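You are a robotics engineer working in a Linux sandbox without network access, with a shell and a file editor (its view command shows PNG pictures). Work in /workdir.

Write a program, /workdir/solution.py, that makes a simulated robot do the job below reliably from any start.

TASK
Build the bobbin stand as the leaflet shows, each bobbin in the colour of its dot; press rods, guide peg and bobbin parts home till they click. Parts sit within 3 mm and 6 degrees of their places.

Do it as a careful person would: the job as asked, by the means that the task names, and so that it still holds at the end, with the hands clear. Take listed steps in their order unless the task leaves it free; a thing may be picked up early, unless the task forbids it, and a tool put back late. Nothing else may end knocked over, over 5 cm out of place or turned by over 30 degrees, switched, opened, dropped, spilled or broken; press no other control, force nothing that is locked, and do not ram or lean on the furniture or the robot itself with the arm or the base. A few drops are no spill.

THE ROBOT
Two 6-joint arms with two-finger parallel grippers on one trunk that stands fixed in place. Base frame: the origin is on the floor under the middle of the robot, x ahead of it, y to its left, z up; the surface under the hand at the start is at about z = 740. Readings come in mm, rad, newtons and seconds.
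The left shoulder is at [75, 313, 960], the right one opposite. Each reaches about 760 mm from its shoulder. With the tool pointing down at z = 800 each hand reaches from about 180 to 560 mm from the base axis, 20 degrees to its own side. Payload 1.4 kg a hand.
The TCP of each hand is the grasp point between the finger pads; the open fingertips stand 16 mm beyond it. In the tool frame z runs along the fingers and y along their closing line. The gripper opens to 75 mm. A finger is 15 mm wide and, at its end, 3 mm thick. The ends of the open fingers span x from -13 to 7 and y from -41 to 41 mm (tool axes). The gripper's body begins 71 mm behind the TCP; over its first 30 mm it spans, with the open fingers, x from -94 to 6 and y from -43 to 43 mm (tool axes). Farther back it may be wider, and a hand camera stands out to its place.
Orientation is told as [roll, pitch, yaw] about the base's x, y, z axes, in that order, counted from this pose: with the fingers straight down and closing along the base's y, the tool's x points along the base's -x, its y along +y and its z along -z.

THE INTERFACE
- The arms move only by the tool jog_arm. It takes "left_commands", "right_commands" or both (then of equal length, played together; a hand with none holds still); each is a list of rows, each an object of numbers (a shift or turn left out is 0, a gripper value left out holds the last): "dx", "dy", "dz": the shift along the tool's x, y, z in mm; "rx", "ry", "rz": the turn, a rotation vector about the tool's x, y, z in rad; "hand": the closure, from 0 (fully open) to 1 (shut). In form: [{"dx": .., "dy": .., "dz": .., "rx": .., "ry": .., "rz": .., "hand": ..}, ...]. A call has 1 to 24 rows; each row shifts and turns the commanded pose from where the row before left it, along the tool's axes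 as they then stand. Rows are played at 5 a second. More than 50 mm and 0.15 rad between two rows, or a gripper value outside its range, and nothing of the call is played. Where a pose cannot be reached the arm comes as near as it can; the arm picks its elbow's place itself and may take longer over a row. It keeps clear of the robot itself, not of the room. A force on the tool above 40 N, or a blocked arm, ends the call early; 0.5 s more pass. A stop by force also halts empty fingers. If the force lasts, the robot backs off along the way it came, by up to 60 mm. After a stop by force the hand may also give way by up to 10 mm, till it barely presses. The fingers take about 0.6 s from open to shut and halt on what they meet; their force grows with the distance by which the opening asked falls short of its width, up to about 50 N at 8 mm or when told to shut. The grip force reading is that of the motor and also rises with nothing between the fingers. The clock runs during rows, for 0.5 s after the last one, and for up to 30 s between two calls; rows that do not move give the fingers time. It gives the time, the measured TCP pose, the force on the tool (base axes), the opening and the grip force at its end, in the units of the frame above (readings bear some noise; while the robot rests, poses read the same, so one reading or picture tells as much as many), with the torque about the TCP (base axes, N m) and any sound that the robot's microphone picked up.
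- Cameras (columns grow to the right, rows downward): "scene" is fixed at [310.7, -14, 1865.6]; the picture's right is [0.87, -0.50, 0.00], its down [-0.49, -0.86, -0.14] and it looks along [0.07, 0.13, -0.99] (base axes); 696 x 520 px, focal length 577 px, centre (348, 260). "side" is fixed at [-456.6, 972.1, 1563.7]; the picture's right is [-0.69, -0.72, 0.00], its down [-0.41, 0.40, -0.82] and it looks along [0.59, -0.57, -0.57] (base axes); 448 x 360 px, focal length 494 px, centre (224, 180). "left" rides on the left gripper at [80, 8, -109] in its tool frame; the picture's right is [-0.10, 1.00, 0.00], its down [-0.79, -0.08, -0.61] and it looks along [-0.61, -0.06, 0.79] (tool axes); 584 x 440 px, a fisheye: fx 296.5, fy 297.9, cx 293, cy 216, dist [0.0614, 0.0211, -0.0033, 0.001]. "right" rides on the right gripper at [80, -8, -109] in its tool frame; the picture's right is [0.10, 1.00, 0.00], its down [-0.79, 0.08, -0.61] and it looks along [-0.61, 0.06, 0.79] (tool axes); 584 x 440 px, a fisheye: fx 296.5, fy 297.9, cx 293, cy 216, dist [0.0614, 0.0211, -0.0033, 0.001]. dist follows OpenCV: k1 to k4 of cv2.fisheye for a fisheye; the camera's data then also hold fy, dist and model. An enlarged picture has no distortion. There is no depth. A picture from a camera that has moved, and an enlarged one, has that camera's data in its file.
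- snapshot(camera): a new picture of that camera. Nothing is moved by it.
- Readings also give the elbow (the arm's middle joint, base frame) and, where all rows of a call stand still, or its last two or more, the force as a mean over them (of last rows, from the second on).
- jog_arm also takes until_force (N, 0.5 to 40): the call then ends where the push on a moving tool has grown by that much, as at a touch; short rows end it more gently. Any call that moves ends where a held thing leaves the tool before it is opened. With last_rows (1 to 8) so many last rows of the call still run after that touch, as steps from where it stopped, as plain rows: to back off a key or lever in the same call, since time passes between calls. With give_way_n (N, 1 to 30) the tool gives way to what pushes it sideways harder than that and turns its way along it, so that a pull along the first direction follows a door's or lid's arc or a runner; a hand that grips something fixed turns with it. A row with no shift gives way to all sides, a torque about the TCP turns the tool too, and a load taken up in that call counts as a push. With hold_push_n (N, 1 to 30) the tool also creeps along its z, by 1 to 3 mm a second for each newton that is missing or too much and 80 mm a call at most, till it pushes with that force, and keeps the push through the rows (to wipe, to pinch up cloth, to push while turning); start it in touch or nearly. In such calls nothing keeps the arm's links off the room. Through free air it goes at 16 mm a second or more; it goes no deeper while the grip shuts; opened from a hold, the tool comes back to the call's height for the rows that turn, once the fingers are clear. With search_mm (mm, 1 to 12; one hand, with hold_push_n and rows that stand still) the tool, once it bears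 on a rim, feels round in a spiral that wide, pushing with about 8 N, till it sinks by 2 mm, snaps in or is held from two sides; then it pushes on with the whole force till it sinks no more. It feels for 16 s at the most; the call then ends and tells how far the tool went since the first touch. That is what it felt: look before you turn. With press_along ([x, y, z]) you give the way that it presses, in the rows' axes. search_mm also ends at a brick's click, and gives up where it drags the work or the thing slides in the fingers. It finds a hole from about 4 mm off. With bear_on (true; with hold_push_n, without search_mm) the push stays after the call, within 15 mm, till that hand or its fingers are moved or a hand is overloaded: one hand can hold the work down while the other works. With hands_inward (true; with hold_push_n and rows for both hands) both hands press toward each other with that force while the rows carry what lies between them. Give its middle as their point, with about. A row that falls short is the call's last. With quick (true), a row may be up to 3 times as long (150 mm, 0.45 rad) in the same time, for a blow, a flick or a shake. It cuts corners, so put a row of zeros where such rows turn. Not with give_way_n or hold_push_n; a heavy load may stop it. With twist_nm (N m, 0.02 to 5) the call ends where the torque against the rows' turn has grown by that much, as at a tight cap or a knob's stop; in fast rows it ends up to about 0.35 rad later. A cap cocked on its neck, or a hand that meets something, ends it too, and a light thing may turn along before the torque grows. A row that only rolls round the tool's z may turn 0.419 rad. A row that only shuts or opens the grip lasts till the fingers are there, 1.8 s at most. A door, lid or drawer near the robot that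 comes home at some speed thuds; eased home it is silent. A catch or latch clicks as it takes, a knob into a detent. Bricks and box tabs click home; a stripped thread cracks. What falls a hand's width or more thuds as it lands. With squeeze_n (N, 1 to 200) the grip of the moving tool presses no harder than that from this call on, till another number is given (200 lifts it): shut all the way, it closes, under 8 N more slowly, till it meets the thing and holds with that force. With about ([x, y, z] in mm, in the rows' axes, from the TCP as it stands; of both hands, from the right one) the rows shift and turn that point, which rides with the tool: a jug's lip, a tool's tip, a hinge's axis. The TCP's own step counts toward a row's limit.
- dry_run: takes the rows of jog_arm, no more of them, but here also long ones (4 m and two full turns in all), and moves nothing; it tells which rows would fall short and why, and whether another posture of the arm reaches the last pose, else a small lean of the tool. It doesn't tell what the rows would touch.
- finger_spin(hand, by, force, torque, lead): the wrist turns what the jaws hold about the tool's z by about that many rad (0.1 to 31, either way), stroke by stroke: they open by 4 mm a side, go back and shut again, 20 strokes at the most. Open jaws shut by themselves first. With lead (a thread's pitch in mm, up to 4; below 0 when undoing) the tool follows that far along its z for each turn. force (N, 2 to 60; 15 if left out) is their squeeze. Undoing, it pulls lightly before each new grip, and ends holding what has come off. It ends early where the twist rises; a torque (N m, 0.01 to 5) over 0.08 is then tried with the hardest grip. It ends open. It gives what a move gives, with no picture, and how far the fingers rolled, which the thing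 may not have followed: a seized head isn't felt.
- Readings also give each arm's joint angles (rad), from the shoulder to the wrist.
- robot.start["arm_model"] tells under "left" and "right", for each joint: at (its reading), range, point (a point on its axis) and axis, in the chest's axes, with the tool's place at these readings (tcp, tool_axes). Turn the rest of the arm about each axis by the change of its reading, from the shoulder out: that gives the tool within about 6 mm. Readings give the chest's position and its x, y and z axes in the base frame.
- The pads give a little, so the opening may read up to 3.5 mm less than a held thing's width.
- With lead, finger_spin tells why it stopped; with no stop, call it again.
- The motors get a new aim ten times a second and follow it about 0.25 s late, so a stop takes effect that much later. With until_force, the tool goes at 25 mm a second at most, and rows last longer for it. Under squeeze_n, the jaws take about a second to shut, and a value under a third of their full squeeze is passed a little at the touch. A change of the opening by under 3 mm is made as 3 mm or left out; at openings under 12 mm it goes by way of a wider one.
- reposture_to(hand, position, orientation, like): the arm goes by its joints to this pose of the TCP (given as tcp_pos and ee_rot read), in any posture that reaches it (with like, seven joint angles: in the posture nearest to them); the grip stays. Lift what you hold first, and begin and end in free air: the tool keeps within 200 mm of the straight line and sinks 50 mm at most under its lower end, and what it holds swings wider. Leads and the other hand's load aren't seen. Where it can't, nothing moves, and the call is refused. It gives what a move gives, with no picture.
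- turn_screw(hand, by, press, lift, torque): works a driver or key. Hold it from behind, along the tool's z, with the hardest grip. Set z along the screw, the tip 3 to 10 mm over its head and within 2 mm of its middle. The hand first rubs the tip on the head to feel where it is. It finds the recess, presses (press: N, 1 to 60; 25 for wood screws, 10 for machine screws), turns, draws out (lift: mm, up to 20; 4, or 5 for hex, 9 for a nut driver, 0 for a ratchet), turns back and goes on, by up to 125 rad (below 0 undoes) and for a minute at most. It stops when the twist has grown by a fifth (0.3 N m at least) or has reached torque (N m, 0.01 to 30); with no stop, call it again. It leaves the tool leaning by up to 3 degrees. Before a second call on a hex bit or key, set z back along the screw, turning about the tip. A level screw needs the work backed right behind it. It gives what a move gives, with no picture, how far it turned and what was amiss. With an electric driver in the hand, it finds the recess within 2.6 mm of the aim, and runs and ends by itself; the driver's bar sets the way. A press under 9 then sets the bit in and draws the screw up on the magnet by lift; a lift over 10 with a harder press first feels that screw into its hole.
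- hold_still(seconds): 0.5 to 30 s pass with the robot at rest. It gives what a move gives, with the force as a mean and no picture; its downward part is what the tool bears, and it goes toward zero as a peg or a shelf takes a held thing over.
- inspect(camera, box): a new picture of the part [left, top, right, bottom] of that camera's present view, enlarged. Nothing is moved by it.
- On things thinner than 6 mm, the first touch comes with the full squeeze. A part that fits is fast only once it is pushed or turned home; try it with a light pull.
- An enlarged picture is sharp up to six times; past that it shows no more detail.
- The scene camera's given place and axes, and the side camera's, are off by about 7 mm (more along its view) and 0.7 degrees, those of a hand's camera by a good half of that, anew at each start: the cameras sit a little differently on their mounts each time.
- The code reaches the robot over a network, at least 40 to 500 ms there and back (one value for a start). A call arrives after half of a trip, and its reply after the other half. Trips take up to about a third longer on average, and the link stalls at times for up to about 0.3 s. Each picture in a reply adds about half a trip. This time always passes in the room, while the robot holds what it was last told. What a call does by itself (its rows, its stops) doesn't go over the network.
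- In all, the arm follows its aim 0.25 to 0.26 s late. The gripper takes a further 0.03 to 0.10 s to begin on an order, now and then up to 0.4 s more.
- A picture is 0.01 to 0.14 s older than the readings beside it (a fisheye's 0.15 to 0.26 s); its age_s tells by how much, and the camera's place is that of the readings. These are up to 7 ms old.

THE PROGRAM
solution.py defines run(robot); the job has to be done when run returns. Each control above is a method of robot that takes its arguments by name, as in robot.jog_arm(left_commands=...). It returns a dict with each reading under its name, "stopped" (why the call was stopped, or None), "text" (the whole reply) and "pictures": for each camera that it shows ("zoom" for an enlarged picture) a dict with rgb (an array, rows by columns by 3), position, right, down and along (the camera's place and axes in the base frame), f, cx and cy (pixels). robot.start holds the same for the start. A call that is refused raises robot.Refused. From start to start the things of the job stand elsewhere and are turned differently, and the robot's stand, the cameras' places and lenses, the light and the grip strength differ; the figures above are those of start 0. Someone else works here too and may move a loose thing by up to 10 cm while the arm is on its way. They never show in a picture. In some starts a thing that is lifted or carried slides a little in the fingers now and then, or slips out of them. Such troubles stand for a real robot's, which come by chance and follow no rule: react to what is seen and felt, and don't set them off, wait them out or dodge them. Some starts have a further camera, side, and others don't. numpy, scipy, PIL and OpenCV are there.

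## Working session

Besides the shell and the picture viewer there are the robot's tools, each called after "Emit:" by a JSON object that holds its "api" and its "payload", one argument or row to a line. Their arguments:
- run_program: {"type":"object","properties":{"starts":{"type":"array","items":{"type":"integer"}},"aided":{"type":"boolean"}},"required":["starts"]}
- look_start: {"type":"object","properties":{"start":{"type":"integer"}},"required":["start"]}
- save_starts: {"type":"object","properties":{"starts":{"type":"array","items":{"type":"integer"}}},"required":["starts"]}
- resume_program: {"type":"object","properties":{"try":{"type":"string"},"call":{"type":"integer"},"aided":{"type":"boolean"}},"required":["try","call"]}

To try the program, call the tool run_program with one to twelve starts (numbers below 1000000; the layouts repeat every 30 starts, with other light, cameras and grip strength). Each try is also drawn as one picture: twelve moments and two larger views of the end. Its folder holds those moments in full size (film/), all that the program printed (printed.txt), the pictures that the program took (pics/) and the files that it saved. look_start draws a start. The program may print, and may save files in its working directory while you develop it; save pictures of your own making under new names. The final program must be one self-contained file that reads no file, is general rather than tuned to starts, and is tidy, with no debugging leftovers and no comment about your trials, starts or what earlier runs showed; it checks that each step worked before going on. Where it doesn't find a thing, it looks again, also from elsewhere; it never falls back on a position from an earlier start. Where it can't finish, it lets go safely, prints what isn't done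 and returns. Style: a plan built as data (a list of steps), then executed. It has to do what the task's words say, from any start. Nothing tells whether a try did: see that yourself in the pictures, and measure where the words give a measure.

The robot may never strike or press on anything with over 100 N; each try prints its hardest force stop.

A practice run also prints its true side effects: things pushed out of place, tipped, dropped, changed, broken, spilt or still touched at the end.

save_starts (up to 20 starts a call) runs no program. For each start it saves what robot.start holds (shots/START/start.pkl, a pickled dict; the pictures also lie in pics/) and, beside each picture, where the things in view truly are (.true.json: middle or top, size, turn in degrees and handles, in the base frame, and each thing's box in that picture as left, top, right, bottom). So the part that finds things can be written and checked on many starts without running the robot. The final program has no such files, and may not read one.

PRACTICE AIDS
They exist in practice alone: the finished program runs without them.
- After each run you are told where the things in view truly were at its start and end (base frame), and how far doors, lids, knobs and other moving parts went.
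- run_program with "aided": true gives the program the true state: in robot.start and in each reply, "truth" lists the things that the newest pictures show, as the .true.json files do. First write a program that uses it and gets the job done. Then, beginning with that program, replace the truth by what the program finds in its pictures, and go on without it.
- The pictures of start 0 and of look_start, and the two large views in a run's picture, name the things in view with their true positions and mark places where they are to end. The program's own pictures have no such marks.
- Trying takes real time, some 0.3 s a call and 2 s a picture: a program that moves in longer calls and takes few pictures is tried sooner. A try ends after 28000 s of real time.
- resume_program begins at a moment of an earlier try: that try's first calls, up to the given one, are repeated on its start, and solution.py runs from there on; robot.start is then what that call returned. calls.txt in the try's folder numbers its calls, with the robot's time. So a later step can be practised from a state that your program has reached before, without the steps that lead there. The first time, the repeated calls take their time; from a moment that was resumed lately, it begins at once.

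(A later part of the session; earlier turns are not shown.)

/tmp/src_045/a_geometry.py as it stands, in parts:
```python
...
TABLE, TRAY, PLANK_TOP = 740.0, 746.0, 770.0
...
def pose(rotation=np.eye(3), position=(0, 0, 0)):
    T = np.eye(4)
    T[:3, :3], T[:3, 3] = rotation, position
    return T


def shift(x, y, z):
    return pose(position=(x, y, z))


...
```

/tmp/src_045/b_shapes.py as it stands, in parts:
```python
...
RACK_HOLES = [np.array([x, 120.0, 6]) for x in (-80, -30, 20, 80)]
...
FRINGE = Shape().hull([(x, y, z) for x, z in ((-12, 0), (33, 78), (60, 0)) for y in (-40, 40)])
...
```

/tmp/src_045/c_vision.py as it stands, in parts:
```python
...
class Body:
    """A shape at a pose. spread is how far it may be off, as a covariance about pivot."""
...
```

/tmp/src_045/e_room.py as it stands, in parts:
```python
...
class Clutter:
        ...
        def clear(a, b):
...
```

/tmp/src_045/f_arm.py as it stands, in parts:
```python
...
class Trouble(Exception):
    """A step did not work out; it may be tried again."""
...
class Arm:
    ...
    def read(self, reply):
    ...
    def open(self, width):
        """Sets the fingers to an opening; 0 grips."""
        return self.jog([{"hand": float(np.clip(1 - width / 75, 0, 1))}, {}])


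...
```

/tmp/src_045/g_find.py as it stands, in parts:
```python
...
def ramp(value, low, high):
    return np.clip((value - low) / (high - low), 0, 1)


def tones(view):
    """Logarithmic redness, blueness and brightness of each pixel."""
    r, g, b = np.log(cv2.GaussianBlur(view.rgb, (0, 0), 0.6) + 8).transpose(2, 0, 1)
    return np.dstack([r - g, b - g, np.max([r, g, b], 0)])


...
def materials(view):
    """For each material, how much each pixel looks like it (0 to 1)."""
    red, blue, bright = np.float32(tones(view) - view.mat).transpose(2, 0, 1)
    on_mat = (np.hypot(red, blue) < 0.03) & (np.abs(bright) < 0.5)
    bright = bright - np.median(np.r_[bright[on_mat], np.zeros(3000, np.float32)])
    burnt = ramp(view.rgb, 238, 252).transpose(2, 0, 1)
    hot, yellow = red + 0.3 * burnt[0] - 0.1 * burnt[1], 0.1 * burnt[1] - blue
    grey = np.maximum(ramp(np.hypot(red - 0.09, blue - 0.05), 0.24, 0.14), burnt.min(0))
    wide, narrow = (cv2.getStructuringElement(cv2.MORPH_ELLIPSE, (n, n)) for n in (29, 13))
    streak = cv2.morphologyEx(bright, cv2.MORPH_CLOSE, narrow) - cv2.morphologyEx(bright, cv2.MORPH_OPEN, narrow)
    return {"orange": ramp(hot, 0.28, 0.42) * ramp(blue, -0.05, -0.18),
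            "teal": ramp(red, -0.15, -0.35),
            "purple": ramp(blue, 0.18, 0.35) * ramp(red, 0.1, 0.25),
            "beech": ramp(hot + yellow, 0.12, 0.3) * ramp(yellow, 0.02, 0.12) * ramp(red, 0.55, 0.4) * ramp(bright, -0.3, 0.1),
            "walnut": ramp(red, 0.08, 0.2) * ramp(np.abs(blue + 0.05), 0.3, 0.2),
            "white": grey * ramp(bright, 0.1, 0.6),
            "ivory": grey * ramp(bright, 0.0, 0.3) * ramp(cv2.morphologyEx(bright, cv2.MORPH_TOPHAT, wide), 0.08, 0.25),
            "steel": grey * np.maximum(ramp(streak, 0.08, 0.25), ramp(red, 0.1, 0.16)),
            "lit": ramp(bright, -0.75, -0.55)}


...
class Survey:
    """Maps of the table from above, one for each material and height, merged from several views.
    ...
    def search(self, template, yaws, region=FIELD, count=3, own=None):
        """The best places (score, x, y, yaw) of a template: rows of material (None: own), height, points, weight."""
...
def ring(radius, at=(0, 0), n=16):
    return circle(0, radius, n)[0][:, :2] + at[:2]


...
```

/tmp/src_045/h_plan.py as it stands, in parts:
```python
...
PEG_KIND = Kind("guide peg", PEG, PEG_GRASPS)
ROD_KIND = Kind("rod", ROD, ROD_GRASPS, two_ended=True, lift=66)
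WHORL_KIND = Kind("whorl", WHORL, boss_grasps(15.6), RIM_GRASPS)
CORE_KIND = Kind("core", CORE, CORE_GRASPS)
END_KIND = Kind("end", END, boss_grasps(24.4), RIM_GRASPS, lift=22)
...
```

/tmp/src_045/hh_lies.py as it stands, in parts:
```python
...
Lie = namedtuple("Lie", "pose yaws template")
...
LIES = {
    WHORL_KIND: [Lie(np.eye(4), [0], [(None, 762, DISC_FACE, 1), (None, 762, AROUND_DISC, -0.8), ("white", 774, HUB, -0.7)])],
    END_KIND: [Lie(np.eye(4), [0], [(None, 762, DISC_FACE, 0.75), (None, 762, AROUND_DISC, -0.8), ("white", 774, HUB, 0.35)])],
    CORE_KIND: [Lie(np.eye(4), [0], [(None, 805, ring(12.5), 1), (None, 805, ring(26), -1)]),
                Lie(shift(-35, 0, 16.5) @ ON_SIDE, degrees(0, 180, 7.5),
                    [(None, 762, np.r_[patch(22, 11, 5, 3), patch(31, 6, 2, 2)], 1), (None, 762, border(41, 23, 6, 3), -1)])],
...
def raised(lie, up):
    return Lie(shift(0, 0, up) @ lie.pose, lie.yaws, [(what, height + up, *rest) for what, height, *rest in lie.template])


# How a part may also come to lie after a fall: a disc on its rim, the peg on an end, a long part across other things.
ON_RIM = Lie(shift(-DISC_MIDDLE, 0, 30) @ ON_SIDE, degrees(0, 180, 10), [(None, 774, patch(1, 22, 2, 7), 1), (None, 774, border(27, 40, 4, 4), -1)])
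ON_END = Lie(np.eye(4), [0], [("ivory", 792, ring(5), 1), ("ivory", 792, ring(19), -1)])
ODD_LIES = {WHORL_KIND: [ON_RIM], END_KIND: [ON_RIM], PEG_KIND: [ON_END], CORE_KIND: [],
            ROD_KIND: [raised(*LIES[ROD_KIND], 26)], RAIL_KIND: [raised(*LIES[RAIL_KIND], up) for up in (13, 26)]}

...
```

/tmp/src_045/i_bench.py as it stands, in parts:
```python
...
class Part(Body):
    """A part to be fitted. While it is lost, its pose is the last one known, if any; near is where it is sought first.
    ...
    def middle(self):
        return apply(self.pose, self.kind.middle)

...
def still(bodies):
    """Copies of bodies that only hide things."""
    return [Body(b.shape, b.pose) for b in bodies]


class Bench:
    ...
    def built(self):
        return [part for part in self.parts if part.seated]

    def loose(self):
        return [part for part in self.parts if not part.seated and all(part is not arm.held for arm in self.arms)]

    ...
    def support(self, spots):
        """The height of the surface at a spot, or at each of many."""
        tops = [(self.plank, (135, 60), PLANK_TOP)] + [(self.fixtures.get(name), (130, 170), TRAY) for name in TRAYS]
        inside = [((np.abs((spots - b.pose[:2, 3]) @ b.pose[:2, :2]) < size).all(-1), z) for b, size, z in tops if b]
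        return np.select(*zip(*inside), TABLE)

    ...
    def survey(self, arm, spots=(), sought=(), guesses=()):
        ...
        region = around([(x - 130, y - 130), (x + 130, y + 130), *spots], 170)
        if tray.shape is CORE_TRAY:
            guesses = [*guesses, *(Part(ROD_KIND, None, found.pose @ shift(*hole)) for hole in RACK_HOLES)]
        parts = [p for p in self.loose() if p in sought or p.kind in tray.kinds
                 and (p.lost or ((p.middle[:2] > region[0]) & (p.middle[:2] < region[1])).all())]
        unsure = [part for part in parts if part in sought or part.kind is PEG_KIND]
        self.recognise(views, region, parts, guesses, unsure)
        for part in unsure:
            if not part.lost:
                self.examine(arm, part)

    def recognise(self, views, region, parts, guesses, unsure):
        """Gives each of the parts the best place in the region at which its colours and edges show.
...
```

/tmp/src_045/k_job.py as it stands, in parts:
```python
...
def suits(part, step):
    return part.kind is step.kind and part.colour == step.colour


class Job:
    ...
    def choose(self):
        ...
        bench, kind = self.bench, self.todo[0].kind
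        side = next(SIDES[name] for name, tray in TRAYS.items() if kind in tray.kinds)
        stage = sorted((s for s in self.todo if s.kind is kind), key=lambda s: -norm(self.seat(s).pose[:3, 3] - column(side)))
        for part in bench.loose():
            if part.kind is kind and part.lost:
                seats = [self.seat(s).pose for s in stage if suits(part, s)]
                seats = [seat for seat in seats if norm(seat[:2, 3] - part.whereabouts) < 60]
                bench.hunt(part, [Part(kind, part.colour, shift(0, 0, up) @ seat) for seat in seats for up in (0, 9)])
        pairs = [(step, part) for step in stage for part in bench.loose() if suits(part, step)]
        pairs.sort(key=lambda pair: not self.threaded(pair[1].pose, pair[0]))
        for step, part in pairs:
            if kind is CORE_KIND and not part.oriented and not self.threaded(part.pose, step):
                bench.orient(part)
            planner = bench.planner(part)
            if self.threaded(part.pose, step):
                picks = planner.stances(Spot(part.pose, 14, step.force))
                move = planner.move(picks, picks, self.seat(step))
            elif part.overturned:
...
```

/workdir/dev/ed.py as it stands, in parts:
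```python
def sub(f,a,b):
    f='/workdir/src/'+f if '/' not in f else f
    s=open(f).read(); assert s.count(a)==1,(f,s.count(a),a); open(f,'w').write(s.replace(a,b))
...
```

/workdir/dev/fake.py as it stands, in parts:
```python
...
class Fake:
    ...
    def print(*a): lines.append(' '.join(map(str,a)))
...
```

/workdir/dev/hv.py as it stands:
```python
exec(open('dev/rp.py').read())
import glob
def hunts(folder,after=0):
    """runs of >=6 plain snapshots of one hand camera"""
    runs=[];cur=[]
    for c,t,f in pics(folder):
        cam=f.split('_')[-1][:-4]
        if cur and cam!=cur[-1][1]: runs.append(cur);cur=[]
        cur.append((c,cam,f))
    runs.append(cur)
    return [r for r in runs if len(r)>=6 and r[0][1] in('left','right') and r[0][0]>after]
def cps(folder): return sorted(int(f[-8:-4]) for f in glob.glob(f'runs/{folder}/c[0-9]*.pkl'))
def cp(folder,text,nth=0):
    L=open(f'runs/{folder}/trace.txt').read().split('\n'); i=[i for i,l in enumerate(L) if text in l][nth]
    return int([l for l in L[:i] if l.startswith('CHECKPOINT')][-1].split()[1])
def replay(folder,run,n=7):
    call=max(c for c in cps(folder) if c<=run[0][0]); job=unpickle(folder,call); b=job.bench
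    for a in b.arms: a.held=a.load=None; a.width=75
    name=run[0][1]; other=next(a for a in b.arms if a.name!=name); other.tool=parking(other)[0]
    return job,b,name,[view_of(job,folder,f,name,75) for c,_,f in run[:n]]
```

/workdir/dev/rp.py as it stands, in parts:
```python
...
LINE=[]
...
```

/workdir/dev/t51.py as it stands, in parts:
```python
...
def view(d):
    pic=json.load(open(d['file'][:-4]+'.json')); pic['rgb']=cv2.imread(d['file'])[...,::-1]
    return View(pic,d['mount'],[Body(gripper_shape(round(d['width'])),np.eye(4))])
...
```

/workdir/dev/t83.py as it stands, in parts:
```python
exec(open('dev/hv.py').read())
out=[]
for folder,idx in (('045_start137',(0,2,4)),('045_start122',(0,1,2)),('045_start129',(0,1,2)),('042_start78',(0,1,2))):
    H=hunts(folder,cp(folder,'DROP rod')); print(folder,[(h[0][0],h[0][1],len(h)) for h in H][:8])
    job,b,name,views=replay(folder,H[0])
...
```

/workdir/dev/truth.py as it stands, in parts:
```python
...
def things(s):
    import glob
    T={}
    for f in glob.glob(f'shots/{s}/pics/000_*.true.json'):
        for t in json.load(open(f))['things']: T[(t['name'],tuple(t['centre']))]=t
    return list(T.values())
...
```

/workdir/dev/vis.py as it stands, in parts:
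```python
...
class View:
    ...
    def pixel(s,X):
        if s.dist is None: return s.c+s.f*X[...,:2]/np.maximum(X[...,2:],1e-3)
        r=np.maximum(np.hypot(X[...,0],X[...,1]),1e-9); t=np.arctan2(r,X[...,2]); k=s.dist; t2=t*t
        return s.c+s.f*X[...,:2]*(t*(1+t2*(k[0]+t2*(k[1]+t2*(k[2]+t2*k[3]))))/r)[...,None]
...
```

View /tmp/s.png

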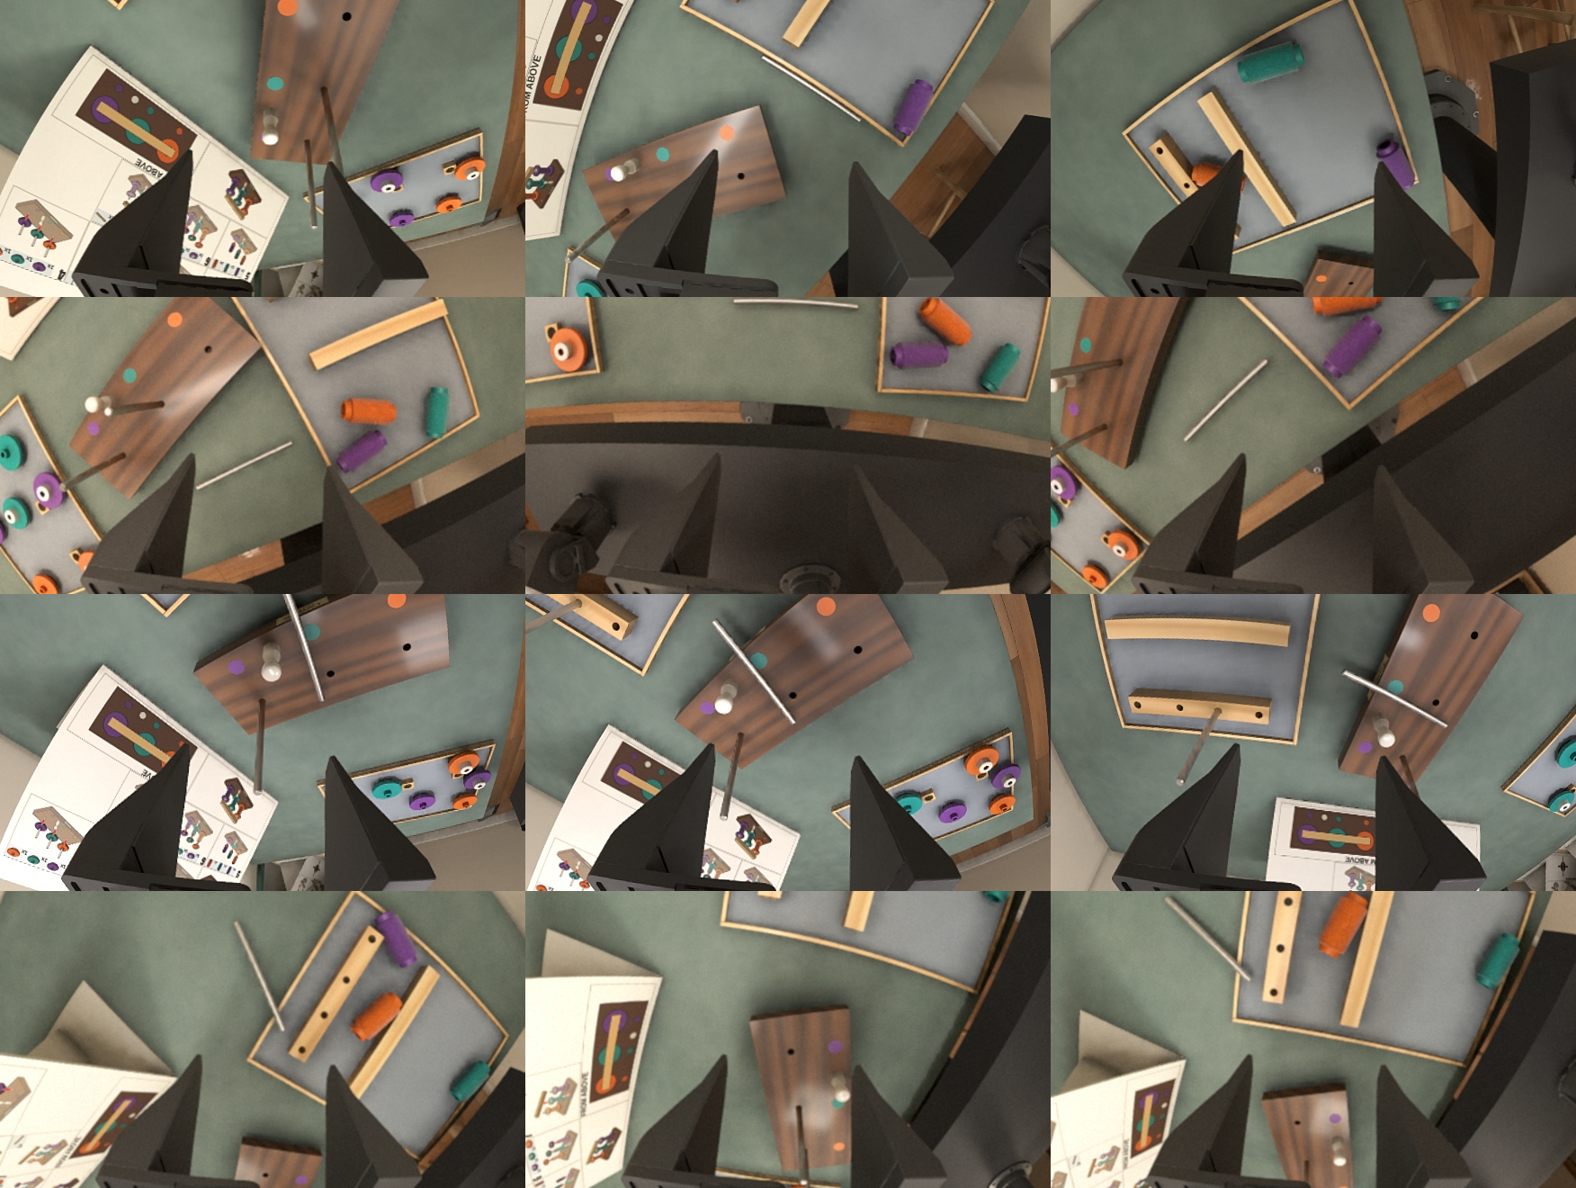

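```bash
cd /workdir && cat > dev/t84.py <<'E'
exec(open('dev/hv.py').read())
old=materials
def new(view):
    m=old(view)
    red, blue, bright = np.float32(tones(view) - view.mat).transpose(2, 0, 1)
    lb=np.log(cv2.GaussianBlur(view.rgb[...,2], (0, 0), 0.6) + 8)
    k=cv2.getStructuringElement(cv2.MORPH_ELLIPSE, (17,17))
    burnt = ramp(view.rgb, 238, 252).transpose(2, 0, 1)
    grey = np.maximum(ramp(np.hypot(red - 0.09, blue - 0.05), 0.24, 0.14), burnt.min(0))
    m['steel']=grey*ramp(cv2.morphologyEx(lb,cv2.MORPH_TOPHAT,k),0.1,0.3)
    return m
out=[]
for folder,h,idx in (('045_start137',0,(2,)),('045_start122',0,(0,)),('045_start129',0,(2,)),('042_start78',0,(0,)),('045_start134',0,(2,)),('045_start134',0,(4,))):
    H=hunts(folder,cp(folder,'DROP rod'))
    job,b,name,views=replay(folder,H[h])
    for i in idx:
        v=views[i]; out+=[Image.fromarray(v.rgb.astype(np.uint8)[:300]),Image.fromarray((new(v)['steel']*255).astype(np.uint8)[:300])]
    for label,fn in (('old',old),('new',new)):
        materials=fn
        covers = still([*b.fixtures.values(), *b.built()])
        fringe = [Body(FRINGE, b.fixtures["leaflet"].pose @ shift(0, y, 0)) for y in range(-180, 181, 60)]
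        s=Survey(views, covers + fringe, lambda spots: np.maximum(b.support(spots) - TRAY, 0))
        print(folder,label,[[tuple(round(float(x),2) if j==0 else int(x) for j,x in enumerate(hit[:3])) for hit in s.search(l.template,l.yaws,[(130,-520),(700,300)],3)] for l in LIES[ROD_KIND]+ODD_LIES[ROD_KIND]])
W,H=out[0].size
im=Image.new('RGB',(4*W,3*H))
for i,o in enumerate(out): im.paste(o,((i%4)*W,(i//4)*H))
im.resize((int(4*W*.8),int(3*H*.8))).save('/tmp/s.png')
E
python dev/t84.py
```

```text
045_start137 old [[(0.64, 544, 130), (0.57, 568, 132), (0.55, 390, -286)], [(0.51, 452, -470), (0.51, 548, 110), (0.46, 490, -190)]]
045_start137 new [[(0.69, 416, -288), (0.57, 442, -286), (0.53, 390, -288)], [(0.33, 528, 118), (0.3, 414, -288), (0.29, 578, 130)]]
045_start122 old [[(0.8, 302, 36), (0.65, 302, 62), (0.63, 310, -330)], [(0.6, 476, -314), (0.56, 366, 110), (0.56, 402, -322)]]
045_start122 new [[(0.69, 302, 40), (0.6, 302, 66), (0.6, 304, 14)], [(0.52, 346, 126), (0.51, 336, 162), (0.39, 354, 102)]]
045_start129 old [[(0.73, 434, -28), (0.64, 440, 6), (0.53, 486, -400)], [(0.59, 508, -250), (0.57, 510, -288), (0.54, 424, -44)]]
045_start129 new [[(0.74, 434, -28), (0.68, 438, -4), (0.54, 444, 22)], [(0.5, 426, -40), (0.45, 218, -266), (0.44, 214, -224)]]
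042_start78 old [[(0.71, 526, -300), (0.61, 394, -214), (0.58, 496, -280)], [(0.51, 292, -478), (0.51, 268, -480), (0.51, 248, -226)]]
042_start78 new [[(0.66, 526, -298), (0.54, 550, -314), (0.51, 504, -284)], [(0.35, 406, 244), (0.34, 520, -296), (0.32, 154, -434)]]
045_start134 old [[(0.63, 468, -360), (0.59, 280, -344), (0.57, 442, -358)], [(0.56, 468, -356), (0.55, 418, -234), (0.54, 420, -210)]]
045_start134 new [[(0.29, 698, 152), (0.25, 284, -322), (0.24, 330, -328)], [(0.37, 694, 74), (0.34, 688, 100), (0.29, 682, 128)]]
045_start134 old [[(0.63, 468, -360), (0.59, 280, -344), (0.57, 442, -358)], [(0.56, 468, -356), (0.55, 418, -234), (0.54, 420, -210)]]
045_start134 new [[(0.29, 698, 152), (0.25, 284, -322), (0.24, 330, -328)], [(0.37, 694, 74), (0.34, 688, 100), (0.29, 682, 128)]]
```

View /tmp/s.png

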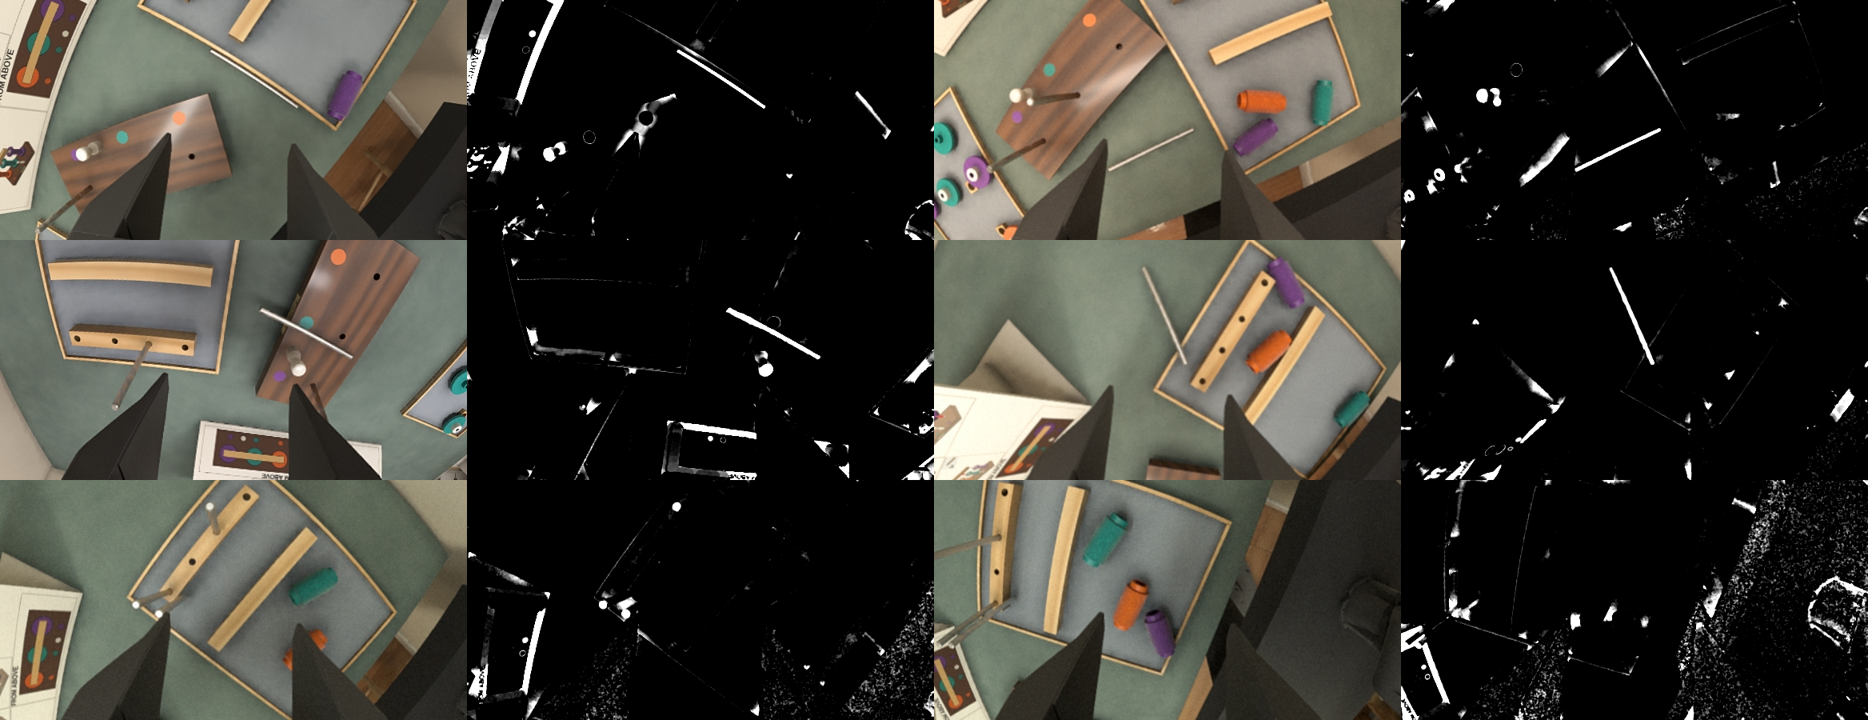

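```bash
cd /workdir && python - <<'E'
exec(open('dev/ed.py').read())
sub('src/g_find.py','''    wide, narrow = (cv2.getStructuringElement(cv2.MORPH_ELLIPSE, (n, n)) for n in (29, 13))
    streak = cv2.morphologyEx(bright, cv2.MORPH_CLOSE, narrow) - cv2.morphologyEx(bright, cv2.MORPH_OPEN, narrow)
''','')
sub('src/g_find.py','ramp(cv2.morphologyEx(bright, cv2.MORPH_TOPHAT, wide), 0.08, 0.25)','ramp(ridges(bright, 29), 0.08, 0.25)')
sub('src/g_find.py','grey * np.maximum(ramp(streak, 0.08, 0.25), ramp(red, 0.1, 0.16))','grey * ramp(ridges(logarithmic(view)[..., 2], 17), 0.1, 0.3)')
sub('src/g_find.py','''def tones(view):
    """Logarithmic redness, blueness and brightness of each pixel."""
    r, g, b = np.log(cv2.GaussianBlur(view.rgb, (0, 0), 0.6) + 8).transpose(2, 0, 1)
''','''def ridges(image, width):
    """How far each pixel stands out as part of a bright line or spot under some pixels wide."""
    return cv2.morphologyEx(image, cv2.MORPH_TOPHAT, cv2.getStructuringElement(cv2.MORPH_ELLIPSE, (width, width)))


def logarithmic(view):
    return np.log(cv2.GaussianBlur(view.rgb, (0, 0), 0.6) + 8)


def tones(view):
    """Logarithmic redness, blueness and brightness of each pixel."""
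    r, g, b = logarithmic(view).transpose(2, 0, 1)
''')
sub('src/hh_lies.py','''# How a part may also come to lie after a fall: a disc on its rim, the peg on an end, a long part across other things.''','''# How a part may also come to lie after a fall: a disc on its rim, the peg or a rod on an end, a long part across other things.''')
sub('src/hh_lies.py','''ON_END = Lie(np.eye(4), [0], [("ivory", 792, ring(5), 1), ("ivory", 792, ring(19), -1)])
ODD_LIES = {WHORL_KIND: [ON_RIM], END_KIND: [ON_RIM], PEG_KIND: [ON_END], CORE_KIND: [],
            ROD_KIND: [raised(*LIES[ROD_KIND], 26)],''','''PEG_ON_END = Lie(np.eye(4), [0], [("ivory", 792, ring(5), 1), ("ivory", 792, ring(19), -1)])
ROD_ON_END = Lie(np.eye(4), [0], [("steel", 891, ring(1.5), 1.2), ("steel", 891, ring(12), -1)])
ODD_LIES = {WHORL_KIND: [ON_RIM], END_KIND: [ON_RIM], PEG_KIND: [PEG_ON_END], CORE_KIND: [],
            ROD_KIND: [ROD_ON_END, raised(*LIES[ROD_KIND], 26)],''')
E
./build.py dev/xt.py; cat dev/lib.py; cat > dev/t85.py <<'E'
exec(open('dev/hv.py').read())
for folder in ('045_start134','045_start137','045_start122','045_start129','042_start78'):
    H=hunts(folder,cp(folder,'DROP rod'))
    job,b,name,views=replay(folder,H[0])
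    parts=[p for p in b.loose() if p.kind is ROD_KIND]
    guesses=[Part(ROD_KIND,None,b.fixtures['right'].pose@shift(*h)) for h in RACK_HOLES]
    LINE.clear(); t0=time.process_time(); b.recognise(views,[(130,-520),(700,300)],parts,guesses,parts[:1]); print(folder,len(parts),round(time.process_time()-t0))
    for l in [l for l in LINE if l[0]=='  guess'][:6]: print('  ',*[round(x,2) if isinstance(x,float) else x for x in l])
    for p in parts: print('   ->',p.lost,p.middle.round(),p.pose[:3,2].round(2))
E
python dev/t85.py
```

```text
2499 lines
import glob, pickle, time, sys, json
for f in sorted(glob.glob('/workdir/src/[a-y]*_*.py')): exec(compile(open(f).read(),f,'exec'))
np.set_printoptions(precision=2, suppress=True, linewidth=170)
sys.path.insert(0,'/workdir/dev')
from sheet import sheet
def readT(r,n): return pose(Rotation.from_euler('xyz',r[n+'_ee_rot']).as_matrix()@FINGERS_DOWN,r[n+'_tcp_pos'])
def nominal(s):
    R=np.c_[[-0.0975*s,0.995,0],[-0.7866,-0.0771*s,-0.6127],[-0.6097,-0.0597*s,0.7904]]; return pose(orthogonal(R),[80,7.8*s,-109.3])
def draw(v,bodies,k=1,col=None,box=None):
    im=cv2.resize(np.clip(v.rgb[...,::-1],0,255).astype(np.uint8),None,fx=k,fy=k,interpolation=cv2.INTER_CUBIC)
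    for i,b in enumerate(bodies):
        if not (b.shape.rings or b.shape.lines or b.shape.flanks): continue
        P,u,n,g=visible_edges(v,b,bodies)
        for p in u: cv2.circle(im,tuple(int(x*16) for x in (p+.5)*k-.5),10,col or [(0,255,0),(255,255,0),(0,255,255),(0,0,255)][i%4],-1,cv2.LINE_AA,4)
    return im
def deg(v): return np.r_[v[:3],np.degrees(v[3:])]
def model(st,n):
    s,mt,e=pickle.load(open('/workdir/dev/models.pkl','rb'))[st,n]; m=ArmModel(s,mt); m.errors=e; return m
def toolOf(m,r,n): return m.tool(joints(m.side,readT(r,n)))
def fit_params(make,p,sig,groups,reaches=(6,4,3,2,2,2)):
    """groups: list of (pose, spread, [(view,arg,occluders)]) ; make(p,arg)->Shape. returns p, poses"""
    p=np.array(p,float); p0=p.copy(); sig=np.ones(len(p))*sig; Ts=[g[0].copy() for g in groups]; n=len(p)+6*len(groups); tot=np.zeros(n)
    W=np.zeros((n,n)); W[:len(p),:len(p)]=np.diag(1/sig**2)
    for i,g in enumerate(groups): W[len(p)+6*i:len(p)+6*i+6,len(p)+6*i:len(p)+6*i+6]=np.linalg.inv(g[1])
    for reach in reaches:
        JJ=[];SS=[]
        for i,g in enumerate(groups):
            T=Ts[i]
            for v,arg,occ in g[2]:
                eye=apply(inv(T),v.camera[:3,3]); step=np.clip(5*norm(eye)/v.focal[0],.5,6); S=make(p,arg); P,D=S.edges(eye,step)
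                dP=[]
                for e in np.eye(len(p)):
                    for h in (1e-4,-1e-4):
                        P2=make(p+h*e,arg).edges(eye,step)[0]
                        if len(P2)==len(P): break
                    dP.append((P2-P)/h@T[:3,:3].T if len(P2)==len(P) else 0*P)
                ok=~S.hides(eye,P,-.15); P=apply(T,P); D=D@T[:3,:3].T; u=v.project(P); ok&=v.shows(u)&(norm(np.cross(D,unit(P-v.camera[:3,3])),axis=1)>.15)
                for o in occ: ok&=~o.hides(v.camera[:3,3],P,.3)
                if not ok.any(): continue
                P,D,u=P[ok],D[ok],u[ok]; sl=np.stack([v.project(P+.01*e)-u for e in np.eye(3)],-1)/.01
                nn=unit(np.einsum('nij,nj->ni',sl,D))[:,::-1]*[1,-1]; G=np.einsum('ni,nij->nj',nn,sl)
                J=np.zeros((len(P),n)); J[:,:len(p)]=np.array([(d[ok]*G).sum(1) for d in dP]).T; J[:,len(p)+6*i:len(p)+6*i+6]=np.c_[G,np.cross(P-T[:3,3],G)]
                JJ.append(J); SS.append(v.contrast(u,nn,reach))
        J=np.vstack(JJ); pl,wt=edge_peaks(np.vstack(SS)); x=np.zeros(n); I=np.arange(len(J))
        for wd in np.geomspace(reach/1.5,max(reach/8,.4),8):
            like=wt/(1+((pl-(J@x)[:,None])/wd)**2)**2; k=like.argmax(1); w=.3*like[I,k]/wd**2; H=J.T@(J*w[:,None])+W; x=np.linalg.solve(H,J.T@(w*pl[I,k])-W@tot)
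        tot+=x; p+=x[:len(p)]
        for i in range(len(Ts)): c=Ts[i][:3,3].copy(); Ts[i]=shift(*c)@twist(x[len(p)+6*i:][:6])@shift(*-c)@Ts[i]
    print('match',((np.abs(pl[I,k]-J@x)<1)&(wt[I,k]>.3)).mean().round(2),'p',p,'\n   sd',np.sqrt(np.diag(np.linalg.inv(H)))[:len(p)])
    return p,Ts
def unpack(d):
    v=View(dict(rgb=d['rgb'],right=EX,down=EY,along=UP,position=(0,0,0),f=1,cx=0,cy=0),d['camera']); v.fisheye,v.focal,v.centre,v.mat=d['fisheye'],d['focal'],d['centre'],d['mat']
    v.riders=[(gripper_shape(75),inv(v.camera)@T) for T in d['hands']]; return v
045_start134 3 3
     guess rod 1.03 0.87 [ 496.32 -245.85  820.33] 
     guess rod 1.0 0.68 [ 502.59 -143.61  821.15] 
     guess rod 1.03 0.31 [ 473.75 -244.32  823.95] 
     guess rod 0.95 0.26 [ 274.52 -230.91  820.45] 
     guess rod 1.0 0.21 [ 503.92 -196.12  821.68] 
     guess rod 1.0 0.21 [ 491.59 -307.19  821.87] 
   -> False [ 496. -246.  820.] [-0.  0.  1.]
   -> False [ 503. -144.  821.] [-0.  0.  1.]
   -> True [ 498. -246.  821.] [-0.  0.  1.]
045_start137 1 3
     guess rod 0.69 0.82 [ 415.92 -293.25  751.33] 
     guess rod 1.09 0.32 [415.43  21.97 816.31] spare
     guess rod 0.53 0.84 [ 390.99 -294.45  750.84] spare
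     guess rod 1.09 0.27 [423.58  21.24 814.61] spare
     guess rod 0.57 0.77 [ 442.83 -291.88  750.79] spare
     guess rod 1.1 0.24 [ 252.   -453.46  818.16] spare
   -> False [ 416. -293.  751.] [ 1.    0.06 -0.  ]
045_start122 1 4
     guess rod 0.69 0.83 [302.57  39.83 741.89] 
     guess rod 1.04 0.42 [390.55 185.52 846.16] spare
     guess rod 1.04 0.35 [375.05 182.69 847.79] spare
     guess rod 1.06 0.33 [391.96 234.76 814.24] spare
     guess rod 1.0 0.38 [ 497.11 -306.7   821.93] spare
     guess rod 1.06 0.32 [370.39 232.74 817.57] spare
   -> False [303.  40. 742.] [-0.01  1.    0.  ]
045_start129 2 4
     guess rod 1.03 0.95 [ 495.74 -234.94  819.84] 
     guess rod 1.03 0.26 [ 473.8  -227.1   822.92] 
     guess rod 0.74 0.52 [436.32 -29.46 773.89] 
     guess rod 1.0 0.23 [ 505.18 -344.65  821.78] spare
     guess rod 1.0 0.19 [ 492.96 -183.56  822.57] spare
     guess rod 1.03 0.15 [ 473.19 -224.88  817.04] spare
   -> False [ 496. -235.  820.] [-0.01 -0.    1.  ]
   -> False [436. -29. 774.] [0.21 0.98 0.  ]
042_start78 1 4
     guess rod 0.9 0.44 [530.45 -49.7  812.36] 
     guess rod 0.66 0.63 [ 525.33 -301.24  748.44] 
     guess rod 1.0 0.28 [ 432.9  -253.68  821.27] spare
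     guess rod 1.0 0.26 [ 439.33 -356.22  820.52] spare
     guess rod 0.9 0.34 [535.46 -53.65 812.54] spare
     guess rod 0.51 0.69 [ 497.65 -289.42  754.88] spare
   -> False [ 525. -301.  748.] [-0.85  0.52  0.1 ]
```

```bash
cd /workdir && python - <<'E'
exec(open('dev/ed.py').read())
sub('src/hh_lies.py','ring(1.5), 1.2)','ring(1.5), 0.65)')
sub('src/i_bench.py','''            if not part.lost:
                return
        raise Trouble(f"the {part} is not to be found")
''','''            if not part.lost:
                return
''')
sub('src/k_job.py','''for part in bench.loose() if suits(part, step)]
''','''for part in bench.loose() if suits(part, step) and not part.lost]
        if not pairs:
            raise Trouble(f"the {Part(kind, stage[0].colour)} is not to be found")
''')
E
awk '/^DROP rail/{f=1} f' runs/045_start136/trace.txt | grep -E "DROP|examine|===|feel|slid|TROUBLE|grip|guess rail" | grep -v spare | cut -c1-230 | head -50; grep -E "rail" runs/045_start136/printed.txt | tail -3
```

```text
DROP rail [ 448.58 -115.2   842.8 ] [ 0.03 -0.06  1.  ]
TROUBLE dev drop of the rail
  guess rail 0.94 0.94 [ 459.07 -124.1   761.27] 
examine rail [1.   0.43 1.   0.39 0.6  0.37 0.84 0.41 0.57 0.35 0.81 0.41 0.56 0.28 0.8  0.39 0.56 0.36 0.8  0.41] [ 0.08  1.09 -0.96  0.22  0.48  0.01] [ 0.    0.05 -1.  ]
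=== rail right -6.78 18 15 rest 1964.3
grip 21.3 [-0.33 -0.48  0.33]
feel 0.99 177 [ 0.02 -0.34 -0.33  0.13  0.17 -0.14]
  guess rail 0.96 0.98 [387.98  -9.04 749.71] 
examine rail [0.97 0.64 0.97 0.48 0.53 0.54 0.81 0.43 0.48 0.49 0.71 0.34 0.53 0.54 0.78 0.41 0.48 0.47 0.67 0.41] [ 0.03 -0.67 -0.39  0.11  0.09 -0.02] [-0. -0. -1.]
=== rail right -6.34 15 15 rest 2063.7
grip 21.3 [0.67 0.64 0.13]
feel 1.0 254 [-0.43 -0.33 -0.5  -0.05 -0.02 -0.18]
  guess rail 0.95 0.98 [384.75 -14.68 749.59] 
examine rail [0.98 0.61 0.97 0.45 0.98 0.49 0.75 0.4  0.98 0.45 0.68 0.37 0.47 0.5  0.78 0.39 0.48 0.42 0.69 0.36] [-0.22 -0.88 -0.42  0.04  0.11  0.09] [-0. -0. -1.]
=== rail right -6.03 15 15 rest 2163.9
grip 21.3 [0.04 0.05 0.11]
feel 1.0 255 [ 0.12 -0.31 -0.4  -0.1  -0.08 -0.09]
  guess rail 0.95 0.96 [387.69 -18.52 750.1 ] 
examine rail [0.99 0.65 0.98 0.47 0.53 0.51 0.77 0.37 0.55 0.51 0.8  0.38 0.53 0.51 0.75 0.37 0.5  0.47 0.75 0.38] [ 0.72  0.12 -0.07 -0.11  0.29  0.05] [-0.  0. -1.]
=== rail right -6.0 15 15 rest 2267.6
grip 21.3 [ 0.06 -0.15 -0.19]
feel 0.98 255 [ 1.   -0.3  -0.29 -0.06  0.06 -0.22]
  guess rail 0.95 0.96 [387.06 -17.54 750.2 ] 
examine rail [0.98 0.62 0.97 0.49 0.98 0.52 0.78 0.39 0.98 0.48 0.77 0.39 0.45 0.5  0.75 0.33 0.53 0.47 0.77 0.36] [ 1.07 -0.42 -0.43 -0.04  0.23  0.06] [-0. -0. -1.]
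=== rail right -6.01 15 15 rest 2372.6
grip 21.3 [0.26 0.02 0.23]
feel 0.99 256 [-0.15 -0.32 -0.15 -0.04  0.13 -0.57]
  guess rail 0.97 0.97 [387.47 -13.44 749.49] 
examine rail [0.98 0.65 0.98 0.46 0.57 0.48 0.8  0.41 0.98 0.45 0.74 0.37 0.49 0.5  0.79 0.43 0.48 0.45 0.68 0.37] [-0.1  -0.51 -0.7   0.13 -0.06  0.05] [-0. -0. -1.]
=== rail right -6.06 15 15 rest 2469.9
grip 21.3 [-0.05  0.36  0.24]
feel 1.0 255 [-0.02 -0.34 -0.44 -0.03  0.04 -0.24]
  guess rail 0.95 0.96 [386.43 -19.39 749.69] 
examine rail [0.98 0.65 0.97 0.54 0.98 0.49 0.76 0.38 0.98 0.49 0.77 0.4  0.54 0.5  0.73 0.36 0.52 0.46 0.76 0.37] [ 0.62 -0.07 -0.81 -0.08  0.1   0.08] [-0. -0. -1.]
=== rail right -6.01 15 15 rest 2569.6
grip 21.3 [-0.38 -0.33  0.25]
feel 0.99 258 [-0.31 -0.37  0.05 -0.28 -0.01 -0.64]
  guess rail 0.95 0.95 [386.16 -16.68 749.98] 
examine rail [0.98 0.66 0.97 0.53 0.98 0.5  0.77 0.35 0.56 0.5  0.76 0.38 0.47 0.38 0.73 0.32 0.52 0.49 0.75 0.36] [ 0.66 -0.26 -0.62 -0.1   0.1   0.07] [-0.  0. -1.]
=== rail right -5.99 15 15 rest 2668.2
grip 21.3 [-0.42 -0.19  0.25]
feel 0.99 251 [ 0.29 -0.29 -0.24 -0.01  0.03 -0.19]
  guess rail 0.95 0.95 [386.46 -16.47 750.11] 
examine rail [0.98 0.65 0.96 0.44 0.98 0.5  0.76 0.34 0.51 0.49 0.79 0.38 0.47 0.49 0.72 0.37 0.54 0.46 0.73 0.37] [-0.1  -0.3  -0.79 -0.16  0.27  0.09] [-0.  0. -1.]
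=== rail right -6.03 15 15 rest 2768.4
grip 21.3 [-0.4  -0.05  0.85]
feel 0.99 254 [ 0.15 -0.33 -0.08 -0.18  0.02 -0.32]
  guess rail 0.95 0.97 [387.84 -13.87 749.95] 
examine rail [0.97 0.64 0.96 0.5  0.5  0.51 0.78 0.46 0.97 0.48 0.75 0.43 0.49 0.54 0.72 0.41 0.48 0.47 0.69 0.41] [ 0.23 -0.19  0.01 -0.06  0.17 -0.01] [-0. -0. -1.]
=== rail right -6.01 15 15 rest 2865.9
Trying again: dev drop of the rail.
Not done: the rail is not fitted.
```

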